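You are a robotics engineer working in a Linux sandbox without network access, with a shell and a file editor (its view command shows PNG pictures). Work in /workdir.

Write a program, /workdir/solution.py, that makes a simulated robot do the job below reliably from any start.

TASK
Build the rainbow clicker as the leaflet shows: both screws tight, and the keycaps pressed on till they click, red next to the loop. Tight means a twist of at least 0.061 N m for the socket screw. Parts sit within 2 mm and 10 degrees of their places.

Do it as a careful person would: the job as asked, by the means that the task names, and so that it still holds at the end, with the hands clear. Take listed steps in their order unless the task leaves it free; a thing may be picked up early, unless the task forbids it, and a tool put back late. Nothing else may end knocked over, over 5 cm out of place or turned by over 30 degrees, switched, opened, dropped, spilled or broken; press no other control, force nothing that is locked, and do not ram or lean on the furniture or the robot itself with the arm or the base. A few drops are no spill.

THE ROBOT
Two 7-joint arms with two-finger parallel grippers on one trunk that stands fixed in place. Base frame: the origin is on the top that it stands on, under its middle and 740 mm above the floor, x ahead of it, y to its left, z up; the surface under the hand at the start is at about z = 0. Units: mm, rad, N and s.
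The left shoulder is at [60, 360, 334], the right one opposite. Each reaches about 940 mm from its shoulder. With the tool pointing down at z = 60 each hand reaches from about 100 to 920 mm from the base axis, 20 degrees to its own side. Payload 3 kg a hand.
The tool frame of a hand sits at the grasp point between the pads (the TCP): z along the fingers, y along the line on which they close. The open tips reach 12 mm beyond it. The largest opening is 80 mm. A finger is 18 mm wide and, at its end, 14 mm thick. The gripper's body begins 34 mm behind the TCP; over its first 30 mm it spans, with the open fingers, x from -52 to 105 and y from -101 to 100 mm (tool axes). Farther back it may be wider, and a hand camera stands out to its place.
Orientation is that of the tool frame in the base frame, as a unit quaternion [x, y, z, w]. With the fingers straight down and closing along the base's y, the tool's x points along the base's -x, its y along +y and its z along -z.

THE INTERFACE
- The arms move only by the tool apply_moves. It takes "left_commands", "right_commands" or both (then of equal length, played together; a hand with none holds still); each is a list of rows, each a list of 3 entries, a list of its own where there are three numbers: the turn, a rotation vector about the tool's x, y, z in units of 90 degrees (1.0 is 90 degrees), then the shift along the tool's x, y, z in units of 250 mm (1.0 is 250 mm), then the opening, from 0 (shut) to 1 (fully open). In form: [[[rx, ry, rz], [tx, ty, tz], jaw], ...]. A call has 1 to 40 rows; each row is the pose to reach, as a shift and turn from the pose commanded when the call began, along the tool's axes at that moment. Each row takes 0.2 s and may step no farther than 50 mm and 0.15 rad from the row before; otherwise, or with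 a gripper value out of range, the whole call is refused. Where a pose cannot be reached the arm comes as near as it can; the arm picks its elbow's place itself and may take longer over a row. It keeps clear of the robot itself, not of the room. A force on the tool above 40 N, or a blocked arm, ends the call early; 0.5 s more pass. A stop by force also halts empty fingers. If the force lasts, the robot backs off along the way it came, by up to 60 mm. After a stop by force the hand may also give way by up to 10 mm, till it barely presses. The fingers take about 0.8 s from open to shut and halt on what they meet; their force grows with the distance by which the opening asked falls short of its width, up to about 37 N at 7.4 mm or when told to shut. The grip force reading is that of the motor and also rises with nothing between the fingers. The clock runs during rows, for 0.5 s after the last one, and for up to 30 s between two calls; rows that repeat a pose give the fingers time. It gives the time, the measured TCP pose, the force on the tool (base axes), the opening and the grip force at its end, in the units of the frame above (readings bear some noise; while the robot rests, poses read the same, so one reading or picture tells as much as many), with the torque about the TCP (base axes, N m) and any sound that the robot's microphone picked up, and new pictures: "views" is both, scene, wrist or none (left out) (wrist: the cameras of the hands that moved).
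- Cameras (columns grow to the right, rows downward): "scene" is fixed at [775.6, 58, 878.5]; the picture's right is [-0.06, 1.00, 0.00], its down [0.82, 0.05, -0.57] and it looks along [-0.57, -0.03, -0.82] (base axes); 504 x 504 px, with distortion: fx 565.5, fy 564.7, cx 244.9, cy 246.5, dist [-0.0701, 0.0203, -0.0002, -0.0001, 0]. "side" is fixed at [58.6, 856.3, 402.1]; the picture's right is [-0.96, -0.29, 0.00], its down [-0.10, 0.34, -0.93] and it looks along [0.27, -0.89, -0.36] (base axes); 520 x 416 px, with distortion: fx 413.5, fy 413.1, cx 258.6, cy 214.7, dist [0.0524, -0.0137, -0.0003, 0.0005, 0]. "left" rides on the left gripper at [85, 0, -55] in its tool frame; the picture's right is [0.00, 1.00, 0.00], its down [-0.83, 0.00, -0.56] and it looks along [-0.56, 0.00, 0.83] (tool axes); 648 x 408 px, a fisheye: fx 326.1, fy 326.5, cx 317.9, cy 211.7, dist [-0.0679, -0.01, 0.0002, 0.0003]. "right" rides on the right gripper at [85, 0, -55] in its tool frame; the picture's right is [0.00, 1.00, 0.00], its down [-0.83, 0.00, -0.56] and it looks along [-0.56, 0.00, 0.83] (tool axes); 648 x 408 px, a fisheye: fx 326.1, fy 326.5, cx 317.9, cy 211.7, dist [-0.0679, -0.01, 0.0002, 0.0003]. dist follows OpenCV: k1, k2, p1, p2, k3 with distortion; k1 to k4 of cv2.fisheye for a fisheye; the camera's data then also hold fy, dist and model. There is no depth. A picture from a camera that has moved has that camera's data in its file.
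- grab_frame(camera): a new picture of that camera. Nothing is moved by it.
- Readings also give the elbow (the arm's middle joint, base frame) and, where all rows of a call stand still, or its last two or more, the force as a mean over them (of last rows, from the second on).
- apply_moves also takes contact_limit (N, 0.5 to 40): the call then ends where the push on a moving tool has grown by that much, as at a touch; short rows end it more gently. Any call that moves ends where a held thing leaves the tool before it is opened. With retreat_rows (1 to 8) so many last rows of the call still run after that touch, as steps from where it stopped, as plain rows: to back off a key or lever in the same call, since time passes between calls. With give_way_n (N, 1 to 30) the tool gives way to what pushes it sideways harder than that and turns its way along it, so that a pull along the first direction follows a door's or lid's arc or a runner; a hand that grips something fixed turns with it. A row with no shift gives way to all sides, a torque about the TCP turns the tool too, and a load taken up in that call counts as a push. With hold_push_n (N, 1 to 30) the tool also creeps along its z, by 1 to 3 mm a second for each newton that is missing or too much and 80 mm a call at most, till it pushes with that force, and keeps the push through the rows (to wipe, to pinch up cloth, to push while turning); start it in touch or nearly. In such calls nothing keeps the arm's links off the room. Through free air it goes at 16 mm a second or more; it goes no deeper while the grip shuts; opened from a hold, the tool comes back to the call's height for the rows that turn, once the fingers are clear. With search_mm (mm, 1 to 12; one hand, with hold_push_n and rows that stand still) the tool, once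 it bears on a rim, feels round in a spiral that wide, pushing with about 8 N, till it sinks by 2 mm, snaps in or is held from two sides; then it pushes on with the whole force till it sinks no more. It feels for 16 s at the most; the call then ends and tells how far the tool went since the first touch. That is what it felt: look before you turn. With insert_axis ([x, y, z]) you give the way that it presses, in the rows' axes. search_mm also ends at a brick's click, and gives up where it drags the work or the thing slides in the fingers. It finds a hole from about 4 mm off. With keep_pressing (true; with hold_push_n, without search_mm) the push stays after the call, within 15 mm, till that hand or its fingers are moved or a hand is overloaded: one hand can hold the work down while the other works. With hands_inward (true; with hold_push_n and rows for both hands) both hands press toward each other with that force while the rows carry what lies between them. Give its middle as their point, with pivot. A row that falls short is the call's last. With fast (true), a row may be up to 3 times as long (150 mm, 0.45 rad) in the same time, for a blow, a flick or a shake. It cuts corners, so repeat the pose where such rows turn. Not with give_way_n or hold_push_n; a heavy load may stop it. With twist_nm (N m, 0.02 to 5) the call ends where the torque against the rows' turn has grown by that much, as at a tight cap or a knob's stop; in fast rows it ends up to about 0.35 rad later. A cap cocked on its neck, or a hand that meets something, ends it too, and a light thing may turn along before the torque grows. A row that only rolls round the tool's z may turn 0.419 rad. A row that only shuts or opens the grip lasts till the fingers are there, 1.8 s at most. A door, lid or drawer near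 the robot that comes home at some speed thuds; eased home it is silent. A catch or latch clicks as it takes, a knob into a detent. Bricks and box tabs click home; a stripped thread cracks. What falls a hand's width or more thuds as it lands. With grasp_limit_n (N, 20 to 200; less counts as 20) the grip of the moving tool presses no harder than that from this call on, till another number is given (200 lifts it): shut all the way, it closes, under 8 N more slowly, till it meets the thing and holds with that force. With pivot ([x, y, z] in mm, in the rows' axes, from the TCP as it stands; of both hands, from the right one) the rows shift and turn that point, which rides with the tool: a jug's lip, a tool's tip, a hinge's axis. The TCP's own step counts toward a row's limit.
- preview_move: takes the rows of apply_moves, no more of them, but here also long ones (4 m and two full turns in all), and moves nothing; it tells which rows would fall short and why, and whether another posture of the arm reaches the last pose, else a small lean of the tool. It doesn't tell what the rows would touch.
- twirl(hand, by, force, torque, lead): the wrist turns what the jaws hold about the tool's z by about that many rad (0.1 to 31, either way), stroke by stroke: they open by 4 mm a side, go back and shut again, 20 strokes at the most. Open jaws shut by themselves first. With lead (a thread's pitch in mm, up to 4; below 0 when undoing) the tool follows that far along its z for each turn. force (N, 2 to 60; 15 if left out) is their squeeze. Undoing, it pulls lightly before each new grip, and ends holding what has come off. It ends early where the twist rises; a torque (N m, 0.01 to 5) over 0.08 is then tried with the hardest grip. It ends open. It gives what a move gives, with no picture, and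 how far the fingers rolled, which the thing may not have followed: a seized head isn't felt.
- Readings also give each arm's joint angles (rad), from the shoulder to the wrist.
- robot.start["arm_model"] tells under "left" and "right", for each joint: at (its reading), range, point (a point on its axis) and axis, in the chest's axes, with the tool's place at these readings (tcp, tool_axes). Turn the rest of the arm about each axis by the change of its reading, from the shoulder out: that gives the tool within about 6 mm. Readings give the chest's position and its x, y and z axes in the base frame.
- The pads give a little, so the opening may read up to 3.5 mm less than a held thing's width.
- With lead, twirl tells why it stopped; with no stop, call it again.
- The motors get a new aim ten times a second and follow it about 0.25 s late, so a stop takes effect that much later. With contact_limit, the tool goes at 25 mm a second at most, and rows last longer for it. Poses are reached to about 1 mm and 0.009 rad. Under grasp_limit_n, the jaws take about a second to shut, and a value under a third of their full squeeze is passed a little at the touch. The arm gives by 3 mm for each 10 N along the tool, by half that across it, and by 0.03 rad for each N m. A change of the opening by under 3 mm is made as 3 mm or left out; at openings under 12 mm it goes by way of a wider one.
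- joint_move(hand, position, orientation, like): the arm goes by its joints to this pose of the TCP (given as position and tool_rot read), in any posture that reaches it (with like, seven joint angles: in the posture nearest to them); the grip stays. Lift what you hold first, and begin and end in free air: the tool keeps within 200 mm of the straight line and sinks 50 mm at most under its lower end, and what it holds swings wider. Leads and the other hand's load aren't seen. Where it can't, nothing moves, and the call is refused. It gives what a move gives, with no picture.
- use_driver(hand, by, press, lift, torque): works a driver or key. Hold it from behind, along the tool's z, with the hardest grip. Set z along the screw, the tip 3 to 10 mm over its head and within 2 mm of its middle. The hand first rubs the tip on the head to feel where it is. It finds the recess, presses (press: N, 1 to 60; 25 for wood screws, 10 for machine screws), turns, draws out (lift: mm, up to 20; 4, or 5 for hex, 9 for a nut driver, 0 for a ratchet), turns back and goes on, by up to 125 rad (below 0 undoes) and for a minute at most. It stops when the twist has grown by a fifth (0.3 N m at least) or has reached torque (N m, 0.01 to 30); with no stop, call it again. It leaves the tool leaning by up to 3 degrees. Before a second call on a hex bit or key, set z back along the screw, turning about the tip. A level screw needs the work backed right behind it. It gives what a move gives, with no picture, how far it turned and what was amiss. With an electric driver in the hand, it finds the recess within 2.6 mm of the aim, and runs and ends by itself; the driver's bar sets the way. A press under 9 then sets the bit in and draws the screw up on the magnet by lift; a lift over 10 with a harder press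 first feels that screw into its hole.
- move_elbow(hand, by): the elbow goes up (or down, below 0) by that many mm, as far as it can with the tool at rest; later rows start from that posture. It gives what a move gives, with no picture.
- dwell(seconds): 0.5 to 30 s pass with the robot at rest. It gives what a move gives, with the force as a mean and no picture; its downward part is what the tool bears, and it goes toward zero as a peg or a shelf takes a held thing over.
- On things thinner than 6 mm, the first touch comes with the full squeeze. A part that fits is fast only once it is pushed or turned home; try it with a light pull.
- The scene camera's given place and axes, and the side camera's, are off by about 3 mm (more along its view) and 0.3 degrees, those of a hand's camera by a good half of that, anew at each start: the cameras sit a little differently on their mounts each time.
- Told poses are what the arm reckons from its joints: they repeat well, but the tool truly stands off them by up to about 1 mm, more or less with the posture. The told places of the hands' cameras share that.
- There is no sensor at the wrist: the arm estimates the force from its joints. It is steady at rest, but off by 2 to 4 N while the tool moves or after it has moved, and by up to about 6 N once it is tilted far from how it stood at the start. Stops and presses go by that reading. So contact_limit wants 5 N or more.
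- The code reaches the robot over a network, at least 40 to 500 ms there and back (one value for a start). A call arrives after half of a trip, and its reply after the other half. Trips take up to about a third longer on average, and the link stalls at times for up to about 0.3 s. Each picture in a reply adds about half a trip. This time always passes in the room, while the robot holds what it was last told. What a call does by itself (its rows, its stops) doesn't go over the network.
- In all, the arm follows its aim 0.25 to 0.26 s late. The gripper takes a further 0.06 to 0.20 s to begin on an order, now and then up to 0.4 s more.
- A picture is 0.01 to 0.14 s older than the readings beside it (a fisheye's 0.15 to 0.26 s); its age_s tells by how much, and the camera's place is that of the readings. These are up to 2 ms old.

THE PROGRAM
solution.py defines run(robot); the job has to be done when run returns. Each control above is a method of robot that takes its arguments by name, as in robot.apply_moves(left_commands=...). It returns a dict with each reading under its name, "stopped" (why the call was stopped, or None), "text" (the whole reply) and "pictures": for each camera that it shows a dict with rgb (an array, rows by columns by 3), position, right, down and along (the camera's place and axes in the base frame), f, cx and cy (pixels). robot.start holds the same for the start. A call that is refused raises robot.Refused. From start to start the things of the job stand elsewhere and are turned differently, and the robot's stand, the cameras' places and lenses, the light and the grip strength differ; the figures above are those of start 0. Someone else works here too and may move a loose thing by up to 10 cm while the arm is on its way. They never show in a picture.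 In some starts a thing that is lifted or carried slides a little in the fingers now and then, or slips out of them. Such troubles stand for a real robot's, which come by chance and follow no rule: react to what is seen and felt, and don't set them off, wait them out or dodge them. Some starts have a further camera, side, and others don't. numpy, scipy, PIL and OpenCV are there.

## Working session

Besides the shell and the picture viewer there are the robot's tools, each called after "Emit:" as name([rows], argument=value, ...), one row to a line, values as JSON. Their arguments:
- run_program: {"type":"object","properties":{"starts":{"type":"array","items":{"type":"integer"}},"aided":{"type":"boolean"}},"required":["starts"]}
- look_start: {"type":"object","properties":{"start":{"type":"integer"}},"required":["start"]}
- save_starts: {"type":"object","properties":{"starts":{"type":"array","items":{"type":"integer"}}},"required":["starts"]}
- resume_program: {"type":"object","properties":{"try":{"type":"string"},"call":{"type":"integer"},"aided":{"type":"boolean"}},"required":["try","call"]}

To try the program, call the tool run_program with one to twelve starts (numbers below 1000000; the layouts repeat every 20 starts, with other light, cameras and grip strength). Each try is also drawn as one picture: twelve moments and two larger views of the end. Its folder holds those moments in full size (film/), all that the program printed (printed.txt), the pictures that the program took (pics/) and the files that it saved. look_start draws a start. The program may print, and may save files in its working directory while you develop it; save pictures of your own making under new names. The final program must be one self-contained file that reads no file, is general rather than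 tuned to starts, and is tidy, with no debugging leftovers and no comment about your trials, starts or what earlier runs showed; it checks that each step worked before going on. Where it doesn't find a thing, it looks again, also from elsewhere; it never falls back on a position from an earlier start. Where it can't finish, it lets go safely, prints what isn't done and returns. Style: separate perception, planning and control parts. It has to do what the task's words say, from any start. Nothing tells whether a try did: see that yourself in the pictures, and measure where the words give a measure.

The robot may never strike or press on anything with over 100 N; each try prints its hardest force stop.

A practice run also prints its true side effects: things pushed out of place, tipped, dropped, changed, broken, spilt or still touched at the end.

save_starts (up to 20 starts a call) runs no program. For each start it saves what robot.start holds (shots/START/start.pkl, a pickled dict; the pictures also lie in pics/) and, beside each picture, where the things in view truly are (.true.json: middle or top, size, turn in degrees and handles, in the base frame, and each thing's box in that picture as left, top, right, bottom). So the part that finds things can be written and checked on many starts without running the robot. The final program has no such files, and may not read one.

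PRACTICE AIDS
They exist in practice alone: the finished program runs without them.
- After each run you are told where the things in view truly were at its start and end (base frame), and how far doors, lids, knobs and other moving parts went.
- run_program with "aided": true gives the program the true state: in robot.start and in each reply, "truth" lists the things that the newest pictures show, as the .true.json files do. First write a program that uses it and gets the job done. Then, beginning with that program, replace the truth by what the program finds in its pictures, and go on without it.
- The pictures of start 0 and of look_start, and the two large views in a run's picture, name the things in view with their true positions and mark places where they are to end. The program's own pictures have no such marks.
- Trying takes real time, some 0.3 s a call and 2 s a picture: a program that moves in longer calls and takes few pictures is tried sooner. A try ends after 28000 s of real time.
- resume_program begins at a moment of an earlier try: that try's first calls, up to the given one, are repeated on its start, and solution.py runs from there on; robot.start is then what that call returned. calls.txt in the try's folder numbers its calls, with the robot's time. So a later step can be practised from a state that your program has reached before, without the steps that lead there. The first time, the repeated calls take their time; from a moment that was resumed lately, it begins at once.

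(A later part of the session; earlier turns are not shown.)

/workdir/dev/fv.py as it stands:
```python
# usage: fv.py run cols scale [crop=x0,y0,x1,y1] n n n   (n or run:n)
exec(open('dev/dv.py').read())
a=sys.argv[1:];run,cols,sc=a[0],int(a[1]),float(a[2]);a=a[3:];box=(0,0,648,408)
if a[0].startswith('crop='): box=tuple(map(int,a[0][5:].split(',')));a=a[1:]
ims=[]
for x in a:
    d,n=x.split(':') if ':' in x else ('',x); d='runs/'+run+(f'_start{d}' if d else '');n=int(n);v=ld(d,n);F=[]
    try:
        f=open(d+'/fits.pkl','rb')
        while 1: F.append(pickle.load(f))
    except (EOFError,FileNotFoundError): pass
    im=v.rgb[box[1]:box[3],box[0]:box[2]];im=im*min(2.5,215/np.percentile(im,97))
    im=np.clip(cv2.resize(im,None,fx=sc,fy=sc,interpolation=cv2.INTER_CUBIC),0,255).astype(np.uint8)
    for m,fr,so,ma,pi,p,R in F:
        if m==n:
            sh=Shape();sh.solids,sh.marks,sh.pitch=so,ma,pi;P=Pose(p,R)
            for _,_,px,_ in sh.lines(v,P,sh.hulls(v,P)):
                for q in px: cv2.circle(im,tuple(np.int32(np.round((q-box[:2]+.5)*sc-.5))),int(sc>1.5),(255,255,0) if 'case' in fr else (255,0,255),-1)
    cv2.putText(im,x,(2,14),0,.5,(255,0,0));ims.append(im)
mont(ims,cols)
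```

```bash
cd /workdir && sed -n 1,330p src/4_planning.py
```

```text
# ======================================================================================
# Planning: the model of the room
# ======================================================================================

BASE = Pose()
SWITCH_FRAMES = lattice([-155, -200, -245], [10, 65], [0])
SCREW_STANDS = lattice([-155, -205], [130], [0])
LITTER, OPEN_AIR, SHOULDER_ROOM = 14.0, 300.0, 146.0
SIDE = {"left": 1, "right": -1}
OTHER = {"left": "right", "right": "left"}


class Boxes:
    """Several boxes, laid out for quick distance checks."""

    def __init__(self, boxes):
        self.p, self.R = np.array([b.pose.p for b in boxes]), np.array([b.pose.R for b in boxes])
        self.half, self.margin = np.array([b.half for b in boxes]), np.array([b.margin for b in boxes])

    def distances(self, points):
        local = np.einsum("nmi,mij->nmj", points[:, None] - self.p, self.R)
        return norm(np.maximum(np.abs(local) - self.half, 0), axis=2) - self.margin

    def gap(self, body, frame, most=20.0):
        """The least room between these boxes and those of a body in a frame; below 0 if they overlap."""
        centres = frame(body.p)
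        near = self.distances(centres) - (norm(body.half, axis=1) + body.margin)[:, None] < most
        theirs, mine = np.nonzero(near)
        if not len(mine):
            return most
        pairs = [(centres[theirs], frame.R @ body.R[theirs], body.half[theirs]),
                 (self.p[mine], self.R[mine], self.half[mine])]
        nearest = [centres[theirs]]
        for p, R, half in pairs[::-1] * 2:
            local = np.clip(np.einsum("ni,nij->nj", nearest[-1] - p, R), -half, half)
            nearest.append(p + np.einsum("nij,nj->ni", R, local))
        first, second = (R.transpose(0, 2, 1) for _, R, _ in pairs)
        axes = unit(np.hstack([first, second, (nearest[-1] - nearest[-2])[:, None],
                               cross(first[:, :, None], second[:, None]).reshape(-1, 9, 3)]) + 1e-7)
        apart = np.abs(np.einsum("nki,ni->nk", axes, pairs[0][0] - pairs[1][0]))
        for _, R, half in pairs:
            apart -= (np.abs(axes @ R) * half[:, None]).sum(2)
        return min(most, (apart.max(1) - body.margin[theirs] - self.margin[mine]).min())


class World:
    """What is known to stand where."""

    def __init__(self, kit, leaflet, cloths):
        self.kit, self.case, self.parts = kit, kit.shifted(UP * CASE_HEIGHT), []
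        self.table = kit.p[2] - MAT_THICKNESS
        self.base_plates = [Box(BASE, (-104, 262 * side, -20), (155, 458 * side, 0)) for side in (-1, 1)]
        self.scenery = cloths + [Box(leaflet, (0, -LEAFLET_WIDTH / 2, 0),
                                     (150, LEAFLET_WIDTH / 2, LEAFLET_HEIGHT), 6)]
        self.robot = [Box(BASE, (-22, -22, -20), (22, 22, 25), 32), Box(BASE, (-120, -25, 40), (68, 25, 107), 6),
                      Box(Pose(UP * 107, leaning(np.pi, 17 * DEG)), (0, 0, 0), (0, 0, 700), 26)]
        for side in (-1, 1):
            self.robot += [Box(BASE, (60, 360 * side, 0), (60, 360 * side, 340), 68),
                           Box(BASE, (-95, 265 * side, 0), (60, 455 * side, 40))]
        self.move_kit(kit)

    def move_kit(self, kit):
        """Puts the mat, with all that is on it, somewhere else."""
        for part in self.parts:
            if self.floors[1].distance(part.pose.p) < 16:
                part.pose = kit @ self.kit.inverse @ part.pose
        self.kit, self.holder = kit, kit @ Pose(HOLDER_PLACE)
        self.floors = [Box(BASE, (-2000, -2000, -500), (2000, 2000, self.table)), Box(kit, *MAT)]
        self.fixtures = ([Box(kit, at - (11, 11, 0), at + (11, 11, 2.5), 0.5) for at in SWITCH_FRAMES]
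                         + [Box(kit, at - (5, 5, 0), at + (5, 5, 9), 1.4) for at in SCREW_STANDS]
                         + [Box(kit, (x - 4, 65, 0), (x + 4, 115, 9), 0.5) for x in (-52, 52)]
                         + [Box(kit, (-255, -58, -1), (-165, -38, 0)), Box(kit, (-64, -25, 0), (64, 25, 9), 0.5),
                            Box(kit, (-120, -10, 0), (120, 10, CASE_HEIGHT)),
                            Box(self.holder, (-11, -11, 0), (11, 11, HOLDER_HEIGHT), 1)])

    def move_case(self, case):
        """Takes note of a new measurement of the case; if that is well off, the mat has slid."""
        if apart(case, self.kit) > 3:
            self.move_kit(case.shifted(-UP * CASE_HEIGHT))
        self.case = case
        for part in self.parts:
            if part.seat:
                part.pose = case @ part.seat

    @property
    def surface(self):
        """How far the top of the clicker's body, as built so far, lies above that of the case."""
        return PLATE_SEAT * len(self.seated(TOP_PLATE))

    @property
    def body(self):
        return Box(self.case, (-104, -19, -CASE_HEIGHT), (104, 19, self.surface))

    def loose(self, kind):
        return [part for part in self.parts if part.kind is kind and part.seat is None and part.held is None]

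    def seated(self, kind):
        return [part for part in self.parts if part.kind is kind and part.seat]

    def floor(self, points, more=()):
        """The height of the table, the mat, the clicker or some more boxes at some places."""
        height = np.full(np.shape(points)[:-1], self.table)
        for box in [*self.floors[1:], self.body, *more]:
            over = (np.abs(box.pose.inverse(points))[..., :2] < box.half[:2]).all(-1)
            height = np.where(over, np.maximum(height, box.pose.p[2] + box.half[2]), height)
        return height

    def blinds(self, kind, paint):
        """Boxes round the known things that could be taken for a part by this paint."""
        boxes = self.scenery + self.robot + (self.fixtures if paint not in PAINTS else [])
        alike = {"stem": ("stem", "blue"), "blue": ("stem", "blue")}.get(paint, [paint])
        for part in self.parts:
            if part.held is None and (part.seat or (part.kind is not kind and part.kind.width > kind.width)):
                solids = zip(part.kind.boxes(part.pose, 1 if part.measured else 3), part.kind.shape.solids)
                boxes += [box for box, (own, _) in solids if own in alike or paint not in PAINTS]
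        return boxes

    def swallows(self, kind, pose):
        corners = pose(kind.middle + 0.85 * (kind.corners - kind.middle))
        return (corners[:, 2] < self.floor(corners) - 0.5).any()

    def bears(self, kind, pose, floor):
        """Whether a part can lie in this pose on a floor of that height."""
        return abs(self.floor(pose(kind.middle)) - floor) < 0.1 and not self.swallows(kind, pose)

    def props(self, kind, pose):
        """Whether a part in this pose touches two things that could hold it up."""
        others = [part for part in self.parts if part.kind is kind and norm(part.place - pose(kind.middle)) < 8]
        body = Boxes(kind.boxes(BASE))
        near = [box for box in self.floors + self.obstacles(others) if box.distance(pose(kind.corners)).min() < 20]
        return sum(Boxes([box]).gap(body, pose) < 1.5 for box in near) >= 2 and not self.swallows(kind, pose)

    def uneven(self, place):
        """Whether there is a step or a fixture near a place that a part could lean on."""
        heights = self.floor(place + ring(16, 0))
        return np.ptp(heights) > 1.5 or any(box.distance(place) < 16 for box in self.fixtures + self.scenery)

    def obstacles(self, but=()):
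        """Boxes round all that stands on the table. A screwdriver not seen elsewhere is taken to be at home."""
        boxes = self.scenery + self.robot + self.fixtures + [self.body]
        if not any(part.kind is DRIVER and (part.held or part.measured) for part in [*self.parts, *but]):
            boxes += DRIVER.boxes(self.holder, 4)
        for part in self.parts:
            if part.held is None and part not in but:
                boxes += part.kind.boxes(part.pose, 0.3 if part.seat else 1 if part.measured else 4)
        return boxes

    def hidden(self, eye, points, boxes=None):
        return np.any([box.hides(eye, points) for box in boxes or self.scenery + self.robot], 0)


# ======================================================================================
# Planning: arms and routes
# ======================================================================================

# The middles of the camera and of the palm's ends and centre.
HAND_POINTS = np.array([(77, 0, -76), (0, -58, -76), (0, 0, -76), (0, 58, -76)])
# Short and long moves of the shoulder and the elbow in all directions.
JOINT_STEPS = np.vstack([size * unit(lattice(*[(-1, 0, 1)] * 4, [0], [0], [0])) for size in (0.12, 0.3, 0.6, 1.0)])


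class Chain:
    """The joints of one arm."""

    def __init__(self, model, chest):
        self.zero = np.array(model["at"])
        self.low, self.high = np.array(model["range"]).T
        self.points, self.axes = chest(model["point"]), unit(model["axis"] @ chest.R.T)
        self.tool = chest @ Pose(model["tcp"], turn(turn_vector(np.transpose(model["tool_axes"]))))

    def forward(self, joints):
        """The tool's pose, and a point and the direction of each joint's axis."""
        R, p, points, axes = np.eye(3), np.zeros(3), [], []
        for point, axis, angle in zip(self.points, self.axes, joints - self.zero):
            points.append(R @ point + p)
            axes.append(R @ axis)
            R = R @ turn(axis * angle)
            p = points[-1] - R @ point
        return Pose(p, R) @ self.tool, np.array(points), np.array(axes)

    def spare(self, joints):
        """How far the joint that is nearest to a limit stands from it."""
        return np.minimum(joints - self.low, self.high - joints).min()

    def height(self, joints):
        """How high the hand is, or the room that the wrist needs below it."""
        tool, points, _ = self.forward(joints)
        return min(tool.p[2], points[4, 2] - 160)

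    def fold_gap(self, joints):
        """How far the wrist and the hand are from where the robot stops them short of their own shoulder."""
        tool, points, axes = self.forward(joints)
        wrist = [tool(-240 * UP), points[4] + 57 * axes[5], points[4] - 57 * axes[5]]
        offsets = np.vstack([*wrist, tool(HAND_POINTS)]) - points[1]
        return norm(offsets - np.outer(np.clip(offsets @ axes[1], -83, 83), axes[1]), axis=1).min() - 120

    def strain(self, joints):
        """How awkward a posture is: a twisted or straight wrist, a stretched or folded arm, a joint near its limit."""
        return (25 * ramp(abs(joints[4]), 0.6, 1.6) + 12 * ramp(abs(joints[5]), 0.4, 0.1) + 4 * abs(joints[2])
                + 30 * ramp(joints[3], 2.1, 0.8) + 40 * ramp(self.fold_gap(joints), 30, 0)
                + np.interp(self.spare(joints), (0.03, 0.12, 0.3), (45, 6, 0)))

    def swivel(self, joints):
        """How far the elbow stands out of the upright plane through the shoulder and the wrist."""
        _, points, _ = self.forward(joints)
        return abs((points[3] - points[0]) @ unit(cross(UP, points[4] - points[0])))

    def solve(self, target, joints, steps=8, easing=0):
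        """Joints near the given ones that reach the target, or None.

        In the first `easing` steps the elbow also moves to keep joints off their limits.
        """
        for step in range(steps):
            tool, points, axes = self.forward(joints)
            error = np.r_[(target.p - tool.p) / 300, cv2.Rodrigues(target.R @ tool.R.T)[0][:, 0]]
            if step >= easing and norm(error) < 2e-3:
                return joints
            jacobian = np.vstack([cross(axes, tool.p - points).T / 300, axes.T])
            inverse = jacobian.T @ np.linalg.inv(jacobian @ jacobian.T + 1e-3 * np.eye(6))
            change = inverse @ error
            if step < easing:
                wish = ramp(joints - self.low, 0.5, 0) - ramp(self.high - joints, 0.5, 0)
                wish[2] -= 0.3 * joints[2]
                change += 0.4 * (wish - inverse @ (jacobian @ wish))
            joints = np.clip(joints + change / max(1, norm(change) / 0.6), self.low, self.high)
        return None

    def follow(self, poses, joints):
        """The joints along a run of close poses, or None if one of them comes to a limit."""
        track, least = [], min(0.03, self.spare(joints) - 0.02)
        for pose in poses:
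            reached = self.solve(pose, joints)
            if reached is None or self.spare(reached) < least or np.abs(reached - joints).max() > 0.6:
                return None
            track.append(joints := reached)
        return track

    def postures(self, target):
        """Ways to reach a pose: with the wrist behind the hand and, near the shoulder, beyond it."""
        out = target([0, 0, -207]) - self.points[0]
        if norm(out) > 805:
            return
        aim = np.arctan2(out[1], out[0]) * np.sign(self.axes[0, 2])
        wrists = [(0.0, 0.6)] + ([(2.5, -0.3), (-2.5, -0.3), (1.4, 0.3), (-1.4, 0.3)] if norm(out[:2]) < 320 else [])
        for roll, bend in wrists:
            seed = np.array([aim, 0.2, 0.0, 2.5, roll, bend, -0.8])
            tool, _, axes = self.forward(seed)
            spin = turn_vector(target.R @ tool.R.T @ turn(swing(target.R[:, 2], tool.R[:, 2])))
            seed[6] += spin @ target.R[:, 2] * (axes[6] @ tool.R[:, 2])
            joints = self.solve(target, seed, steps=24, easing=16)
            if joints is not None and self.spare(joints) > 0.04:
                yield joints

    def balls(self, joints):
        """Centres and radii of balls that cover the arm from the hand to the shoulder."""
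        tool, points, _ = self.forward(joints)
        centres = np.vstack([tool([[0, 0, -135], [0, 0, -205]]), np.linspace(points[4], points[3], 6),
                             np.linspace(points[2], points[1], 4)])
        return centres, np.r_[55, 60, 65, [75] * 9]


@lru_cache(maxsize=None)
def hand_body(opening, kind=None, held=None):
    """The boxes of a hand, and of the part that it holds, in the tool's frame."""
    camera = Pose(CAMERA_PLACE, turn([0, -34 * DEG, 0]))
    return Boxes(finger_boxes(BASE, opening) + (kind.boxes(held) if kind else []) + [
        palm_box(BASE), Box(BASE, (-32, -101, -110), (32, 101, -60), 1),
        Box(BASE, (-52, -25, -79), (-27, 25, -41), 0.5), Box(BASE, (20, -12, -100), (88, 12, -68), 1),
        Box(camera, (-8, -14, -25), (19.5, 14, -3), 1)])


@lru_cache(maxsize=None)
def hand_outline(opening):
    """The outermost points of the fingers, the camera, the palm and the block behind it."""
    return np.vstack([box.points() for box in finger_boxes(BASE, opening)] + [
        lattice([109], [-12, 0, 12], [-69]), lattice([96], [-12, 0, 12], [-50]),
        lattice([-11, 11], [-100, 100], [-38, -104]), lattice([-22, 22], np.linspace(-93, 93, 9), [-48, -104]),
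        lattice([-52], [-18, 18], [-45, -100, -151])])


def base_gap(tool, opening=24):
    """How far a hand is from where the robot stops it short of an arm's base."""
    x, y, z = tool(hand_outline(round(opening))).T
    return (np.hypot(x - 65.7, np.abs(y) - 353.6) - np.interp(z, (22, 33, 146, 160, 200), (83, 97, 97, 88, 78))).min()


def between(start, end, long_way=False, reach=45.0, twist=0.14):
    """Close poses from one tool pose up to another. The long way turns round the other way."""
    leans = [swing(-UP, pose.R[:, 2]) for pose in (start, end)]
    first, last = (turn(-lean) @ pose.R for lean, pose in zip(leans, (start, end)))
    yaw = Pose(R=last @ first.T).yaw
    yaw -= long_way * np.copysign(2 * np.pi, yaw)
    count = int(max(norm(end.p - start.p) / reach, (abs(yaw) + norm(leans[1] - leans[0])) / twist)) + 1
    return [Pose(start.p + (end.p - start.p) * share,
                 turn(leans[0] + (leans[1] - leans[0]) * share) @ turn(UP * yaw * share) @ first)
            for share in np.arange(1, count + 1) / count]


def raised(pose, height):
    return pose.shifted(UP * max(0.0, height - pose.p[2]))


def inward(pose, way):
    """A pose moved toward the middle of the table, by that much at most."""
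    shift = ([400, 0, 0] - pose.p) * [1, 1, 0]
    return pose.shifted(shift * min(1, way / (norm(shift) + 1e-9)))


def parking(hand):
    return Pose([380, 540 * SIDE[hand], 430], tool_axes(0))


@dataclass(eq=False)
class Option:
    """One way to do something: a hand goes to the first of the poses, then on through the others."""
    cost: float
    hand: str
    poses: list
    opening: float = None


@dataclass(eq=False)
class Route:
    """Legs of close poses, then postures that the arm goes to by its joints."""
    legs: list
    postures: tuple = ()


class Planner:
    """Finds ways for one arm through the world while the other is parked."""
```

```bash
cd /workdir && python dev/fv.py 039 2 1 52:49 52:50 40:102 40:103 53:102 53:107
```

```text
(no output)
```

View /workdir/pics/a.png

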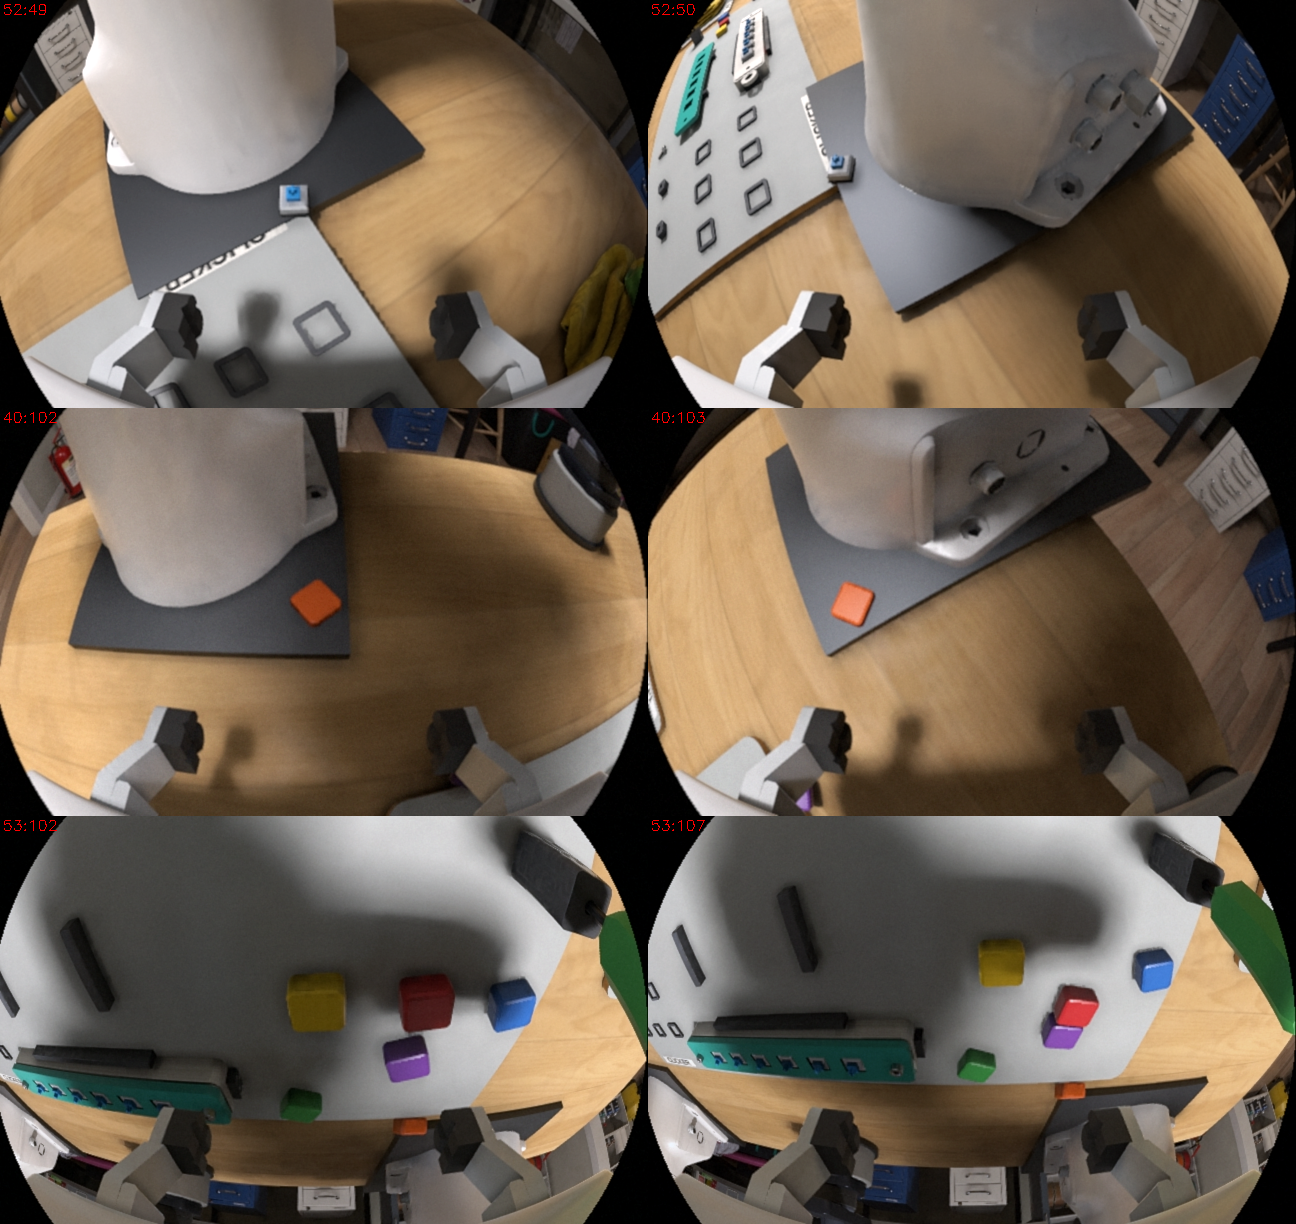

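```bash
cd /workdir && ls runs | grep -E "start(12|32|52|13|33|53)$"; for r in $(ls runs | grep -E "start(12|32)$"); do echo $r; grep -E "take (take|get at) the switch" runs/$r/log.txt | sed -E 's/ +/ /g' | cut -c1-140 | grep -E "\[ ?1[0-9][0-9]\.[0-9]* 3[0-9][0-9]"; done; cat dev/t_plan.py; sed -n 1,60p dev/off.py
```

```text
013_start12
013_start13
015_start12
015_start13
026_start12
027_start12
027_start13
028_start13
030_start12
030_start13
031_start13
032_start13
033_start13
037_start32
037_start33
039_start52
039_start53
013_start12
015_start12
026_start12
027_start12
030_start12
 222.6 take get at the switch left c173 [190.31 368.76 23.05] y-163.2 t132.0 [-0.4 0.1 0.2 3. 0.1 0.9 0.1] cpu0.6
037_start32
 166.5 take get at the switch right c135 [185.54 366.42 23.45] y0.8 t151.0 [ 0.8 1.3 0.8 1.1 -0.3 1.1 -1.8] cpu1.2
import os
exec(open('/workdir/dev/off.py').read())
def best(H,opts):
    b=(np.inf,None)
    for o in sorted(opts,key=lambda o:o.cost):
        if o.cost>b[0]: break
        c=H.least_cost([o])
        if c<b[0]: b=(c,o)
    return b
for s in map(int,sys.argv[1:]):
    w,H=synth(s);out=[]
    for x in SCREW_HOLES:
        t=time.time();f=H.fees(DRIVER,partial(H.strokes,[x,0,DRIVEN_TIP]));t=time.time()-t;c,o=best(H,H.final_grasps(w.parts[1],f))
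        if not o: out.append('NONE');continue
        c2,o2=best(H,H.strokes([x,0,DRIVEN_TIP],o.hand,Part(DRIVER,None,held=o.poses[1].inverse@w.holder)))
        out.append(f'{o.hand[0]} t{180-o.poses[1].tilt/DEG:.0f} c{c:.0f} n{len(o2.poses)-2} c{c2:.0f} {t:.0f}s |')
    if os.environ.get('DRV'): print(s,*out,flush=True);continue
    for p in sorted(w.parts[2:],key=lambda p:([SWITCH,SCREW].index(p.kind) if p.kind in(SWITCH,SCREW) else 2,-np.hypot(p.place[0]-60,abs(p.place[1])-360))):
        if not p.ready or H.least_cost(H.final_grasps(p,{(h,p.kind.holds[0]):0 for h in HANDS}))>80:
            t=time.time();c,o=best(H,list(itertools.islice(H.interim_grasps(p),30)));t=time.time()-t
            if c>200 or t>8: out.append(f"\n    {p.kind.name[-6:]}{p.place[:2].round()}t{p.pose.tilt/DEG:.0f} c{c:.0f} "+(f"{o.hand[0]} t{180-o.poses[1].tilt/DEG:.0f} {o.poses[1].inverse(p.place).round()}" if o else '')+f" {t:.0f}s")
        w.parts.remove(p)
    print(s,*out,flush=True)
exec(open('/workdir/dev/dv.py').read())
sys.path.insert(0,'/workdir/dev')
from census import census
def chains(s=0):
    st=pickle.load(open(f'/workdir/shots/{s}/start.pkl','rb'))
    chest=Pose(st["chest position"],turn(turn_vector(np.transpose(st["chest axes"]))))
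    return {h:Chain(st["arm_model"][h],chest) for h in HANDS}
KINDS={k.name:k for k in [SWITCH,SCREW,TOP_PLATE,DRIVER]+CAPS}
def dec(x):
    if isinstance(x,tuple) and x[0]=='K': return KINDS[x[1]]
    if isinstance(x,tuple) and x[0]=='O': o=object.__new__(globals()[x[1]]); vars(o).update({k:dec(v) for k,v in x[2].items()}); return o
    return [dec(v) for v in x] if isinstance(x,list) else x
def P(p): return f"{p.p.round()} y{p.yaw/DEG:.0f} t{p.tilt/DEG:.0f}" if p else None
def synth(s):
    T=census()[s];by=lambda n:[t for t in T if n in t['name']]
    d=by('top plate')[0];kit=Pose([*d['centre'][:2],d['centre'][2]+3],leaning(d['yaw']*DEG))@Pose(-PLATE_REST);tb=kit.p[2]-8
    L=by('leaflet');lf=Pose([*kit([0,270,0])[:2],tb],leaning(0,LEAFLET_LEAN))
    if L:
        R=leaning(wrap(L[0]['yaw']*DEG,np.pi/2),LEAFLET_LEAN);lf=Pose(np.array(L[0]['centre'])-R[:,2]*152,R)
    cl=[Box(Pose([*t['centre'][:2],0]),(-90,-90,tb),(90,90,70),3) for t in by('shirt')][:2]
    w=World(kit,lf,cl);w.parts=[Part(TOP_PLATE,kit@Pose(PLATE_REST),measured=True,flat=True),Part(DRIVER,w.holder,measured=True,flat=True)]
    for nm,ks in(('key switch',[SWITCH]*6),('socket screw',[SCREW]*2),('keycap',CAPS)):
        for t,k in zip(by(nm),ks):
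            c=np.array(t['centre']);mid=UP*(k.corners[:,2].max()/2);best=[]
            for h in np.arange(0,360,90 if t['tilt'] in(0,80,100,123,92) else 15):
                R=leaning((t['yaw']+h)*DEG,t['tilt']*DEG,-h*DEG);p=Pose(c-R@mid,R)
                best.append((min(0,Boxes(w.floors+w.fixtures).gap(Boxes(k.boxes(BASE)),p)+1.5),-h,p))
            p=max(best,key=lambda b:b[:2])[2];flat=min(abs(t['tilt']-r) for r in k.rests)<2
            if flat: p=k.standing(p,w.floor(c))
            w.parts.append(Part(k,p,1,True,flat))
    return w,Handling(Planner(chains(s),w))
```

```bash
cd /workdir && sed -n 330,461p src/4_planning.py; cat src/6_control.py
```

```text
    """Finds ways for one arm through the world while the other is parked."""

    def __init__(self, chains, world):
        self.chains, self.world = chains, world
        self.parked, self.usual = {}, {hand: next(chain.postures(parking(hand))) for hand, chain in chains.items()}
        for hand, chain in chains.items():
            centres, radii = chain.balls(self.usual[hand])
            self.parked[hand] = [Box(BASE, c, c, r) for c, r in zip(centres, [*radii[:-1], SHOULDER_ROOM])]
            self.parked[hand] += [Box(BASE, centres[-1], centres[-1] - UP * 180, 84),
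                                  Box(parking(hand), (-52, -101, -110), (113, 101, 12), 10)]

    def room(self, hand, but=(), litter=0.0):
        """What is in a hand's way, with the floors raised by the height of `litter` that nobody has seen."""
        floors = [box.moved(Pose(UP * litter)) for box in self.world.floors]
        return Boxes(floors + self.world.obstacles(but) + self.parked[OTHER[hand]])

    def track(self, hand, poses, joints, room, leeway=0.0):
        """The joints along a run of close poses, if the arm's links get through it freely."""
        track = min(map(base_gap, poses)) > min(0, base_gap(poses[0])) - 1 and self.chains[hand].follow(poses, joints)
        if track and all(self.link_gap(hand, step, room) >= leeway for step in track):
            return track
        return None

    def link_gap(self, hand, joints, room):
        centres, radii = self.chains[hand].balls(joints)
        return min(self.chains[hand].fold_gap(joints), *(room.distances(centres[:7]).min(1) - radii[:7]))

    @staticmethod
    def clears(poses, ends, body, room):
        """Whether a hand keeps its distance along some poses. Near the ends, as much as it has there will do."""
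        ends = [(end.p, room.gap(body, end) - 0.5) for end in ends]
        return all(room.gap(body, pose, 10) >= min(10, *(gap + 0.1 * norm(pose.p - end) for end, gap in ends))
                   for pose in poses)

    @staticmethod
    def onward(poses):
        return [poses[0]] + [p for a, b in zip(poses, poses[1:]) for p in between(a, b, twist=0.3)]

    def postures(self, hand, poses):
        """The postures from which an arm can go through the poses."""
        if min(map(base_gap, poses)) < 1.5:
            return
        room = self.room(hand)
        for joints in self.chains[hand].postures(poses[0]):
            if self.track(hand, self.onward(poses), joints, room) is not None:
                yield joints

    def detours(self, hand, start, goal):
        """Corners of ways from the start to the goal, lowest first."""
        yield []
        lowest = max(start.p[2], goal.p[2])
        heights = [lowest + 1] + [h for h in (100, 160, 240, 340, 430) if h > lowest + 20]
        for height in heights:
            yield [raised(start, height), raised(goal, height)]
        for height in [h for h in heights if h > 150]:
            ends = [raised(inward(pose, 100), height) for pose in (start, goal)]
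            yield ends
            for axes in (goal.R, start.R, tool_axes(0)):
                yield [ends[0], Pose([400, 100 * SIDE[hand], height], axes), ends[1]]

    def trace(self, hand, stops, joints, body, room, long_way=False, posture=None):
        """The legs between some stops and the joints at the last, if the arm gets there freely and near a posture."""
        spans = [(a, b, long_way and index == max(0, len(stops) - 3))
                 for index, (a, b) in enumerate(zip(stops, stops[1:]))]
        path = stops[:1] + [pose for span in spans for pose in between(*span, twist=0.3)]
        track = self.track(hand, path, joints, room, min(0, self.link_gap(hand, joints, room)) - 3)
        if not track or (posture is not None and np.abs(track[-1] - posture)[3:].max() > 1.1):
            return None
        poses = (pose for span in spans for pose in between(*span, reach=15))
        if not self.clears(poses, (stops[0], stops[-1]), body, room):
            return None
        return [between(*span) for span in spans], track[-1]

    def passable(self, hand, postures, body, room):
        """Whether an arm gets freely from each of some postures to the next by its joints."""
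        steps = np.vstack([np.linspace(a, b, int(np.abs(b - a)[:6].max() / 0.06) + 8)
                           for a, b in zip(postures, postures[1:])])
        leeway = min(0, self.link_gap(hand, steps[0], room)) - 3
        poses = (self.chains[hand].forward(step)[0] for step in steps)
        return (self.clears(poses, [next(poses)], body, room)
                and all(self.link_gap(hand, step, room) > leeway for step in steps[::-2]))

    def routes(self, option, posture, start, joints, body):
        """Free routes to an option's first pose, from which the arm can go on through the others."""
        hand, goal = option.hand, option.poses[0]
        room = self.room(hand, litter=LITTER)
        for corners, long_way in itertools.product(self.detours(hand, start, goal), (False, True)):
            way = self.trace(hand, [start, *corners, goal], joints, body, room, long_way, posture)
            if way and self.track(hand, self.onward(option.poses), way[1], self.room(hand), -3):
                yield Route(way[0])

    def unfolding(self, hand, joints, body, room, height):
        """Postures from a given one on that gain height and room, up to one with the hand at a height; or None."""
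        chain, postures = self.chains[hand], [joints]

        def gain(posture):
            return (min(chain.height(posture), height) + 2 * min(chain.fold_gap(posture), 60)
                    - 20 * norm(posture - postures[-1]))

        while chain.height(postures[-1]) < height - 30:
            steps = sorted((step for step in postures[-1] + JOINT_STEPS if chain.spare(step) > 0.01), key=gain)[:-60:-1]
            postures.append(next((step for step in steps if self.passable(hand, [postures[-1], step], body, room)), None))
            if postures[-1] is None or len(postures) > 5:
                return None
        return postures

    def ascents(self, hand, pose, joints, body, room):
        """Routes up into the open air. Where a straight lift falls short, the arm unfolds for the rest."""
        tops = [raised(inward(pose, way), OPEN_AIR) for way in (0, 160)]
        lifts = [pose.shifted(UP * rise) for rise in (100, 60, 25)] + [pose @ Pose(-UP * 80), pose]
        for corner in tops + lifts:
            way = self.trace(hand, [pose, corner], joints, body, room)
            for height in (OPEN_AIR, OPEN_AIR + 120) if way else ():
                postures = self.unfolding(hand, way[1], body, room, height)
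                if postures:
                    yield Route(way[0], postures)

    def changes(self, option, posture, start, joints, body):
        """Routes that rise into the open air and come down in the posture for the option's first pose.

        Near the shoulder the wrist has no room to turn over, so these also lead by way of the parking place.
        """
        hand = option.hand
        room = self.room(hand, litter=LITTER)
        falls = list(itertools.islice(self.ascents(hand, option.poses[0], posture, body, room), 4))
        for rise in self.ascents(hand, start, joints, body, room) if falls else ():
            for detour, fall in itertools.product(([], [self.usual[hand]]), falls):
                if self.passable(hand, [rise.postures[-1], *detour, fall.postures[-1]], body, room):
                    yield Route(rise.legs, rise.postures[1:] + detour + fall.postures[::-1])
                    break


# ======================================================================================
# Control
# ======================================================================================

class Setback(Exception):
    """A step did not work out; it may when tried anew."""
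    weight = 1  # how much of the patience for a step it uses up


class Lost(Setback):
    """A part is nowhere to be seen."""
    weight = 5


class NoWay(Setback):
    """The arms cannot get to a pose."""
    weight = 2


class Bump(Setback):
    """An arm has met something on its way."""


class BadHold(Setback):
    """A part does not sit in the fingers as it should."""


class Arm:
    """Commands to one arm, and its newest readings."""

    def __init__(self, robot, hand):
        self.robot, self.hand, self.reply = robot, hand, robot.start
        self.opening = min(80.0, self.width)
        self.load, self.clicks = None, 0
        self.mount, self.gains = np.zeros(6), np.ones(3, np.float32)

    def reading(self, name):
        return np.array(self.reply[f"{self.hand}_{name}"], float)

    @property
    def pose(self):
        return Pose(self.reading("position"), Rotation.from_quat(self.reading("tool_rot")).as_matrix())

    @property
    def joints(self):
        return self.reading("joint angles")

    @property
    def width(self):
        return float(self.reading("grip_width"))

    @property
    def lowest(self):
        """The height of the fingers' lowest corner."""
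        return min(box.points()[:, 2].min() for box in finger_boxes(self.pose, self.width))

    def rows(self, steps):
        """Poses in the frame of the pose last commanded, as rows whose turns run on without a jump."""
        rows, last = [], np.zeros(3)
        for step in steps:
            vector = turn_vector(step.R)
            last = min((vector + k * 2 * np.pi * unit(vector) for k in (0, -1, 1)), key=lambda v: norm(v - last))
            rows.append([(last / (90 * DEG)).tolist(), (step.p / 250).tolist(), self.opening / 80])
        return {f"{self.hand}_commands": rows}

    def play(self, steps, **options):
        self.reply = self.robot.apply_moves(**self.rows(steps), **options)
        self.clicks += any(sound in str(self.reply.get("heard")) for sound in ("snap", "click"))
        return self.reply["stopped"]

    def run(self, poses, **options):
        """Goes through close poses in free air."""
        origin = self.pose
        while poses:
            steps = [origin.inverse @ pose for pose in poses[:40]]
            steps = list(itertools.takewhile(lambda step: norm(turn_vector(step.R)) < 3, steps))
            stopped = self.play(steps, **options)
            if stopped:
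                raise Bump(f"the {self.hand} arm was stopped: {stopped}")
            origin, poses = poses[len(steps) - 1], poses[len(steps):]
        miss = self.pose.twist_to(origin)
        if norm(miss[:3]) > 8 or norm(miss[3:]) > 0.08:
            raise NoWay(f"the {self.hand} arm fell short")

    def follow(self, legs):
        """Goes along legs, resting at the corners; an empty hand turns twice as fast."""
        poses = []
        for leg in legs:
            brisk = self.load is None and norm(leg[-1].p - leg[0].p) < 25 * len(leg)
            poses += poses[-1:] + (leg[::-2][::-1] if brisk else leg)
        self.run(poses, fast=self.load is None)

    def move(self, target, reach=45.0):
        self.run(between(self.pose, target, reach=reach))

    def settle(self, target, tolerance=0.3):
        """Goes to a pose, slowly at the end, and takes out what friction leaves of the error at the load's tip."""
        way, tip = target.p - self.pose.p, self.load.held.p if self.load else np.zeros(3)
        near = target.shifted(-way * min(1, 3.9 / (norm(way) + 1e-9)))
        self.run(between(self.pose, near, reach=5) + between(near, target, reach=1.4), contact_limit=22)
        for _ in range(4):
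            miss, skew = target(tip) - self.pose(tip), self.pose.twist_to(target)[3:]
            skew *= np.abs(skew) > 0.012
            if np.abs(miss * [1, 1, 0.6]).max() <= tolerance and not skew.any():
                break
            self.play([Pose(tip).nudged(0.7 * np.r_[miss @ self.pose.R, skew]) @ Pose(-tip)])

    def nudge(self, shift, pace=8.0, **options):
        """Shifts the commanded pose, whatever the tool bears on."""
        count = int(norm(shift) / pace) + 1
        return self.play([Pose(shift @ self.pose.R * k / count) for k in range(1, count + 1)], **options)

    def press(self, depth):
        """Pushes down lightly by that much and takes back what the tool did not go."""
        goal = self.pose.p[2] - depth
        if not self.nudge(-UP * depth, pace=max(1.5, depth / 12), contact_limit=20):
            self.ease(goal)

    def ease(self, commanded):
        """Takes the load off a tool that was sent down to a height and did not get there."""
        stuck = self.pose.p[2] - commanded
        if stuck > 0.9:
            self.nudge(UP * (stuck - 0.6), pace=4.0)

    def press_till_click(self, way):
        """Goes down a short way, then pushes harder and harder, up to about 35 N. Tells whether it clicked."""
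        commanded, clicks = self.pose.p[2], self.clicks
        for step in (way + 4, 2.5, 2.5, 2, 1.5, 1.5):
            commanded -= step
            if self.nudge(-UP * step, pace=1.5):
                return self.clicks > clicks
            if self.clicks > clicks or norm(self.reading("contact_force")) > 33:
                break
        self.ease(commanded)
        return self.clicks > clicks

    def spin(self, tip, angles, rises=0.0, **options):
        """Turns the tool clockwise about the upright line through a point of its frame, a row to each angle."""
        down = -UP @ self.pose.R
        steps = [Pose(tip - down * rise, turn(down * angle)) @ Pose(-tip) for angle, rise in np.broadcast(angles, rises)]
        stopped = self.play(steps, fast=True, **options)
        if stopped and "torque" not in stopped:
            raise Bump(f"the {self.hand} arm was stopped: {stopped}")
        return bool(stopped)

    def turned_from(self, pose):
        """How far the tool is turned clockwise from a pose, as seen from above."""
        return (pose.yaw - self.pose.yaw + 0.5) % (2 * np.pi) - 0.5

    def change_posture(self, target, posture):
        try:
            self.reply = self.robot.joint_move(hand=self.hand, position=target.p.tolist(), like=posture.tolist(),
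                                               orientation=Rotation.from_matrix(target.R).as_quat().tolist())
        except self.robot.Refused:
            return False
        if self.reply["stopped"]:
            raise Bump(f"the {self.hand} arm was stopped: {self.reply['stopped']}")
        return True

    def raise_elbow(self):
        with suppress(self.robot.Refused):
            self.reply = self.robot.move_elbow(hand=self.hand, by=150)

    def can_pass(self, poses):
        """Asks the robot whether its own joints and links let the tool through these poses."""
        origin = self.pose.inverse
        steps = [origin @ pose for pose in poses[::-(len(poses) // 20 + 1)][::-1]]
        try:
            reply = self.robot.preview_move(**self.rows(steps))
        except self.robot.Refused:
            return False
        return f"{self.hand} hand would fall short" not in reply

    def grip(self, opening):
        self.opening = opening
        self.play([BASE])

    def look(self):
        self.play([BASE], views="wrist")
        return self.corrected(View(self.reply["pictures"][self.hand], self.hand, self.pose, self.width))

    def corrected(self, view):
        view.correct(self.mount, self.gains)
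        return view


class Pilot:
    """Takes the arms to where the planner's options begin, one arm at a time."""

    def __init__(self, arms, planner, active):
        self.arms, self.planner, self.active = arms, planner, active
        self.latest = []

    def effort(self, option):
        arm, goal = self.arms[option.hand], option.poses[0]
        twist = arm.pose.twist_to(goal)
        return (option.cost + 2 * norm(twist[3:]) + 0.005 * norm(twist[:3])
                + 0.11 * max(0, -SIDE[option.hand] * goal.p[1]) + 10 * (self.active == OTHER[option.hand]))

    def take(self, options, what, limit=np.inf):
        """Goes to the first pose of the best option that can be reached; gives that option and its arm."""
        if self.active and self.planner.chains[self.active].swivel(self.arms[self.active].joints) > 150:
            self.arms[self.active].raise_elbow()
        order = itertools.count()
        queue = sorted((self.effort(option), next(order), option, None, False)
                       for option in options if self.arms[OTHER[option.hand]].load is None)
        while queue and queue[0][0] < limit:
            cost, _, option, posture, anew = heapq.heappop(queue)
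            if posture is None:
                for posture, anew in itertools.product(self.planner.postures(option.hand, option.poses), (0, 1)):
                    extra = self.planner.chains[option.hand].strain(posture) + 12 * anew
                    heapq.heappush(queue, (cost + extra, next(order), option, posture, anew))
                continue
            with suppress(NoWay):
                self.latest = option.poses
                if (not anew or self.change_posture(option, posture)) and self.travel(option, posture):
                    return option, self.arms[option.hand]
        raise NoWay(f"found no way to {what}")

    def clear_fingers(self, arm, opening):
        """Raises an empty hand till its fingers are free to move to another opening."""
        room = self.planner.room(arm.hand)
        bodies = [hand_body(round(width)) for width in np.linspace(arm.width, opening, 4)]
        for rise in range(0, 121, 15):
            if all(room.gap(body, arm.pose.shifted(UP * rise), 3) >= 3 for body in bodies):
                return rise and arm.nudge(UP * rise, pace=15)

    def plans(self, finder, option, posture):
        arm = self.arms[option.hand]
        if arm.load:
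            body = hand_body(arm.width, arm.load.kind, arm.load.held)
        else:
            body = hand_body(option.opening or arm.opening)
            self.clear_fingers(arm, option.opening or arm.opening)
        for route in finder(option, posture, arm.pose, arm.joints, body):
            if self.active == OTHER[option.hand]:
                self.park()
            yield route

    def set_out(self, arm, option, route):
        self.active = option.hand
        if arm.load is None:
            arm.opening = option.opening or arm.opening
        arm.follow(route.legs)
        return all(self.assume(arm, posture) for posture in route.postures)

    def travel(self, option, posture):
        arm = self.arms[option.hand]
        for route in itertools.islice(self.plans(self.planner.routes, option, posture), 3):
            if arm.can_pass(sum(route.legs, []) + self.planner.onward(option.poses)):
                return self.set_out(arm, option, route)
        return False

    def change_posture(self, option, posture):
        arm = self.arms[option.hand]
        for route in self.plans(self.planner.changes, option, posture):
            if norm(arm.pose.p - route.legs[-1][-1].p) < 10 or arm.can_pass(sum(route.legs, [])):
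                return self.set_out(arm, option, route)
        return False

    def assume(self, arm, posture):
        """Takes an arm to a posture in short moves of its joints, which keep to the straight way there."""
        change = np.abs(posture - arm.joints)
        steps = np.linspace(arm.joints, posture, int(change[:6].max() / 0.7) + 2)[1:] if change.max() > 0.08 else []
        return all(arm.change_posture(self.planner.chains[arm.hand].forward(step)[0], step) for step in steps)

    def park(self):
        """Takes the arm that is out back to its side, in its usual posture."""
        if self.active:
            arm, target, usual = self.arms[self.active], parking(self.active), self.planner.usual[self.active]
            try:
                self.take([Option(0, arm.hand, [target])], "park")
            except NoWay:
                raise Setback(f"the {arm.hand} arm cannot get out of the way") from None
            if np.abs(arm.joints - usual).max() > 0.3:
                arm.change_posture(target, usual)
            self.active = None
```

Emit:
save_starts(starts=[60,61,62,63,64,65,66,67,68,69,70,71,72,73,74,75,76,77,78,79])

```text
shots/60: start.pkl, pics/000_scene.true.json, pics/000_right.true.json, pics/000_left.true.json, pics/000_side.true.json
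shots/61: start.pkl, pics/000_scene.true.json, pics/000_right.true.json, pics/000_left.true.json, pics/000_side.true.json
shots/62: start.pkl, pics/000_scene.true.json, pics/000_right.true.json, pics/000_left.true.json, pics/000_side.true.json
shots/63: start.pkl, pics/000_scene.true.json, pics/000_right.true.json, pics/000_left.true.json, pics/000_side.true.json
shots/64: start.pkl, pics/000_scene.true.json, pics/000_right.true.json, pics/000_left.true.json, pics/000_side.true.json
shots/65: start.pkl, pics/000_scene.true.json, pics/000_right.true.json, pics/000_left.true.json, pics/000_side.true.json
shots/66: start.pkl, pics/000_scene.true.json, pics/000_right.true.json, pics/000_left.true.json, pics/000_side.true.json
shots/67: start.pkl, pics/000_scene.true.json, pics/000_right.true.json, pics/000_left.true.json, pics/000_side.true.json
shots/68: start.pkl, pics/000_scene.true.json, pics/000_right.true.json, pics/000_left.true.json, pics/000_side.true.json
shots/69: start.pkl, pics/000_scene.true.json, pics/000_right.true.json, pics/000_left.true.json, pics/000_side.true.json
shots/70: start.pkl, pics/000_scene.true.json, pics/000_right.true.json, pics/000_left.true.json, pics/000_side.true.json
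shots/71: start.pkl, pics/000_scene.true.json, pics/000_right.true.json, pics/000_left.true.json, pics/000_side.true.json
shots/72: start.pkl, pics/000_scene.true.json, pics/000_right.true.json, pics/000_left.true.json, pics/000_side.true.json
shots/73: start.pkl, pics/000_scene.true.json, pics/000_right.true.json, pics/000_left.true.json, pics/000_side.true.json
shots/74: start.pkl, pics/000_scene.true.json, pics/000_right.true.json, pics/000_left.true.json, pics/000_side.true.json
shots/75: start.pkl, pics/000_scene.true.json, pics/000_right.true.json, pics/000_left.true.json, pics/000_side.true.json
shots/76: start.pkl, pics/000_scene.true.json, pics/000_right.true.json, pics/000_left.true.json, pics/000_side.true.json
shots/77: start.pkl, pics/000_scene.true.json, pics/000_right.true.json, pics/000_left.true.json, pics/000_side.true.json
shots/78: start.pkl, pics/000_scene.true.json, pics/000_right.true.json, pics/000_left.true.json, pics/000_side.true.json
shots/79: start.pkl, pics/000_scene.true.json, pics/000_right.true.json, pics/000_left.true.json, pics/000_side.true.json
```

```bash
cd /workdir && cat dev/census.py; ls shots | tr '\n' ' '; du -sh shots runs; df -h /workdir | tail -1
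```

```text
import glob,json,pickle,numpy as np,os
def census():
    if os.path.exists('/workdir/dev/census.pkl'): return pickle.load(open('/workdir/dev/census.pkl','rb'))
    C={}
    for s in range(20):
        T=[]
        def add(ts):
            for t in ts or []:
                if 'centre' in t and not any(u['name']==t['name'] and np.linalg.norm(np.subtract(u['centre'],t['centre']))<12 for u in T): T.append(t)
        for f in glob.glob(f'/workdir/shots/{s}/pics/*.true.json'):
            x=json.load(open(f)); add(x if isinstance(x,list) else x.get('things'))
        for d in glob.glob(f'/workdir/runs/*_start{s}'):
            for f in sorted(glob.glob(d+'/v0*.pkl'))[:8]:
                try: add(pickle.load(open(f,'rb')).get('truth'))
                except Exception as e: pass
        C[s]=T
    pickle.dump(C,open('/workdir/dev/census.pkl','wb'));return C
if __name__=='__main__':
    for s,T in census().items():
        o=[]
        for t in T:
            x,y,z=t['centre'];r=np.hypot(x-60,abs(y)-360)
            if r<200 or x<130 or abs(y)>420 or x>500: o.append(f"{t['name'].split()[-1][:6]}({x:.0f},{y:.0f},{z:.0f})r{r:.0f}t{t.get('tilt')}")
        c=[t for t in T if t['name']=='clicker case']
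        print(s,len(T),c and c[0]['centre'],' '.join(o))
0 1 10 11 12 13 14 15 16 17 18 19 2 3 4 5 6 60 61 62 63 64 65 66 67 68 69 7 70 71 72 73 74 75 76 77 78 79 8 9 173M	shots
8.4G	runs
/dev/vda        252G   11G   72G  13% /
```

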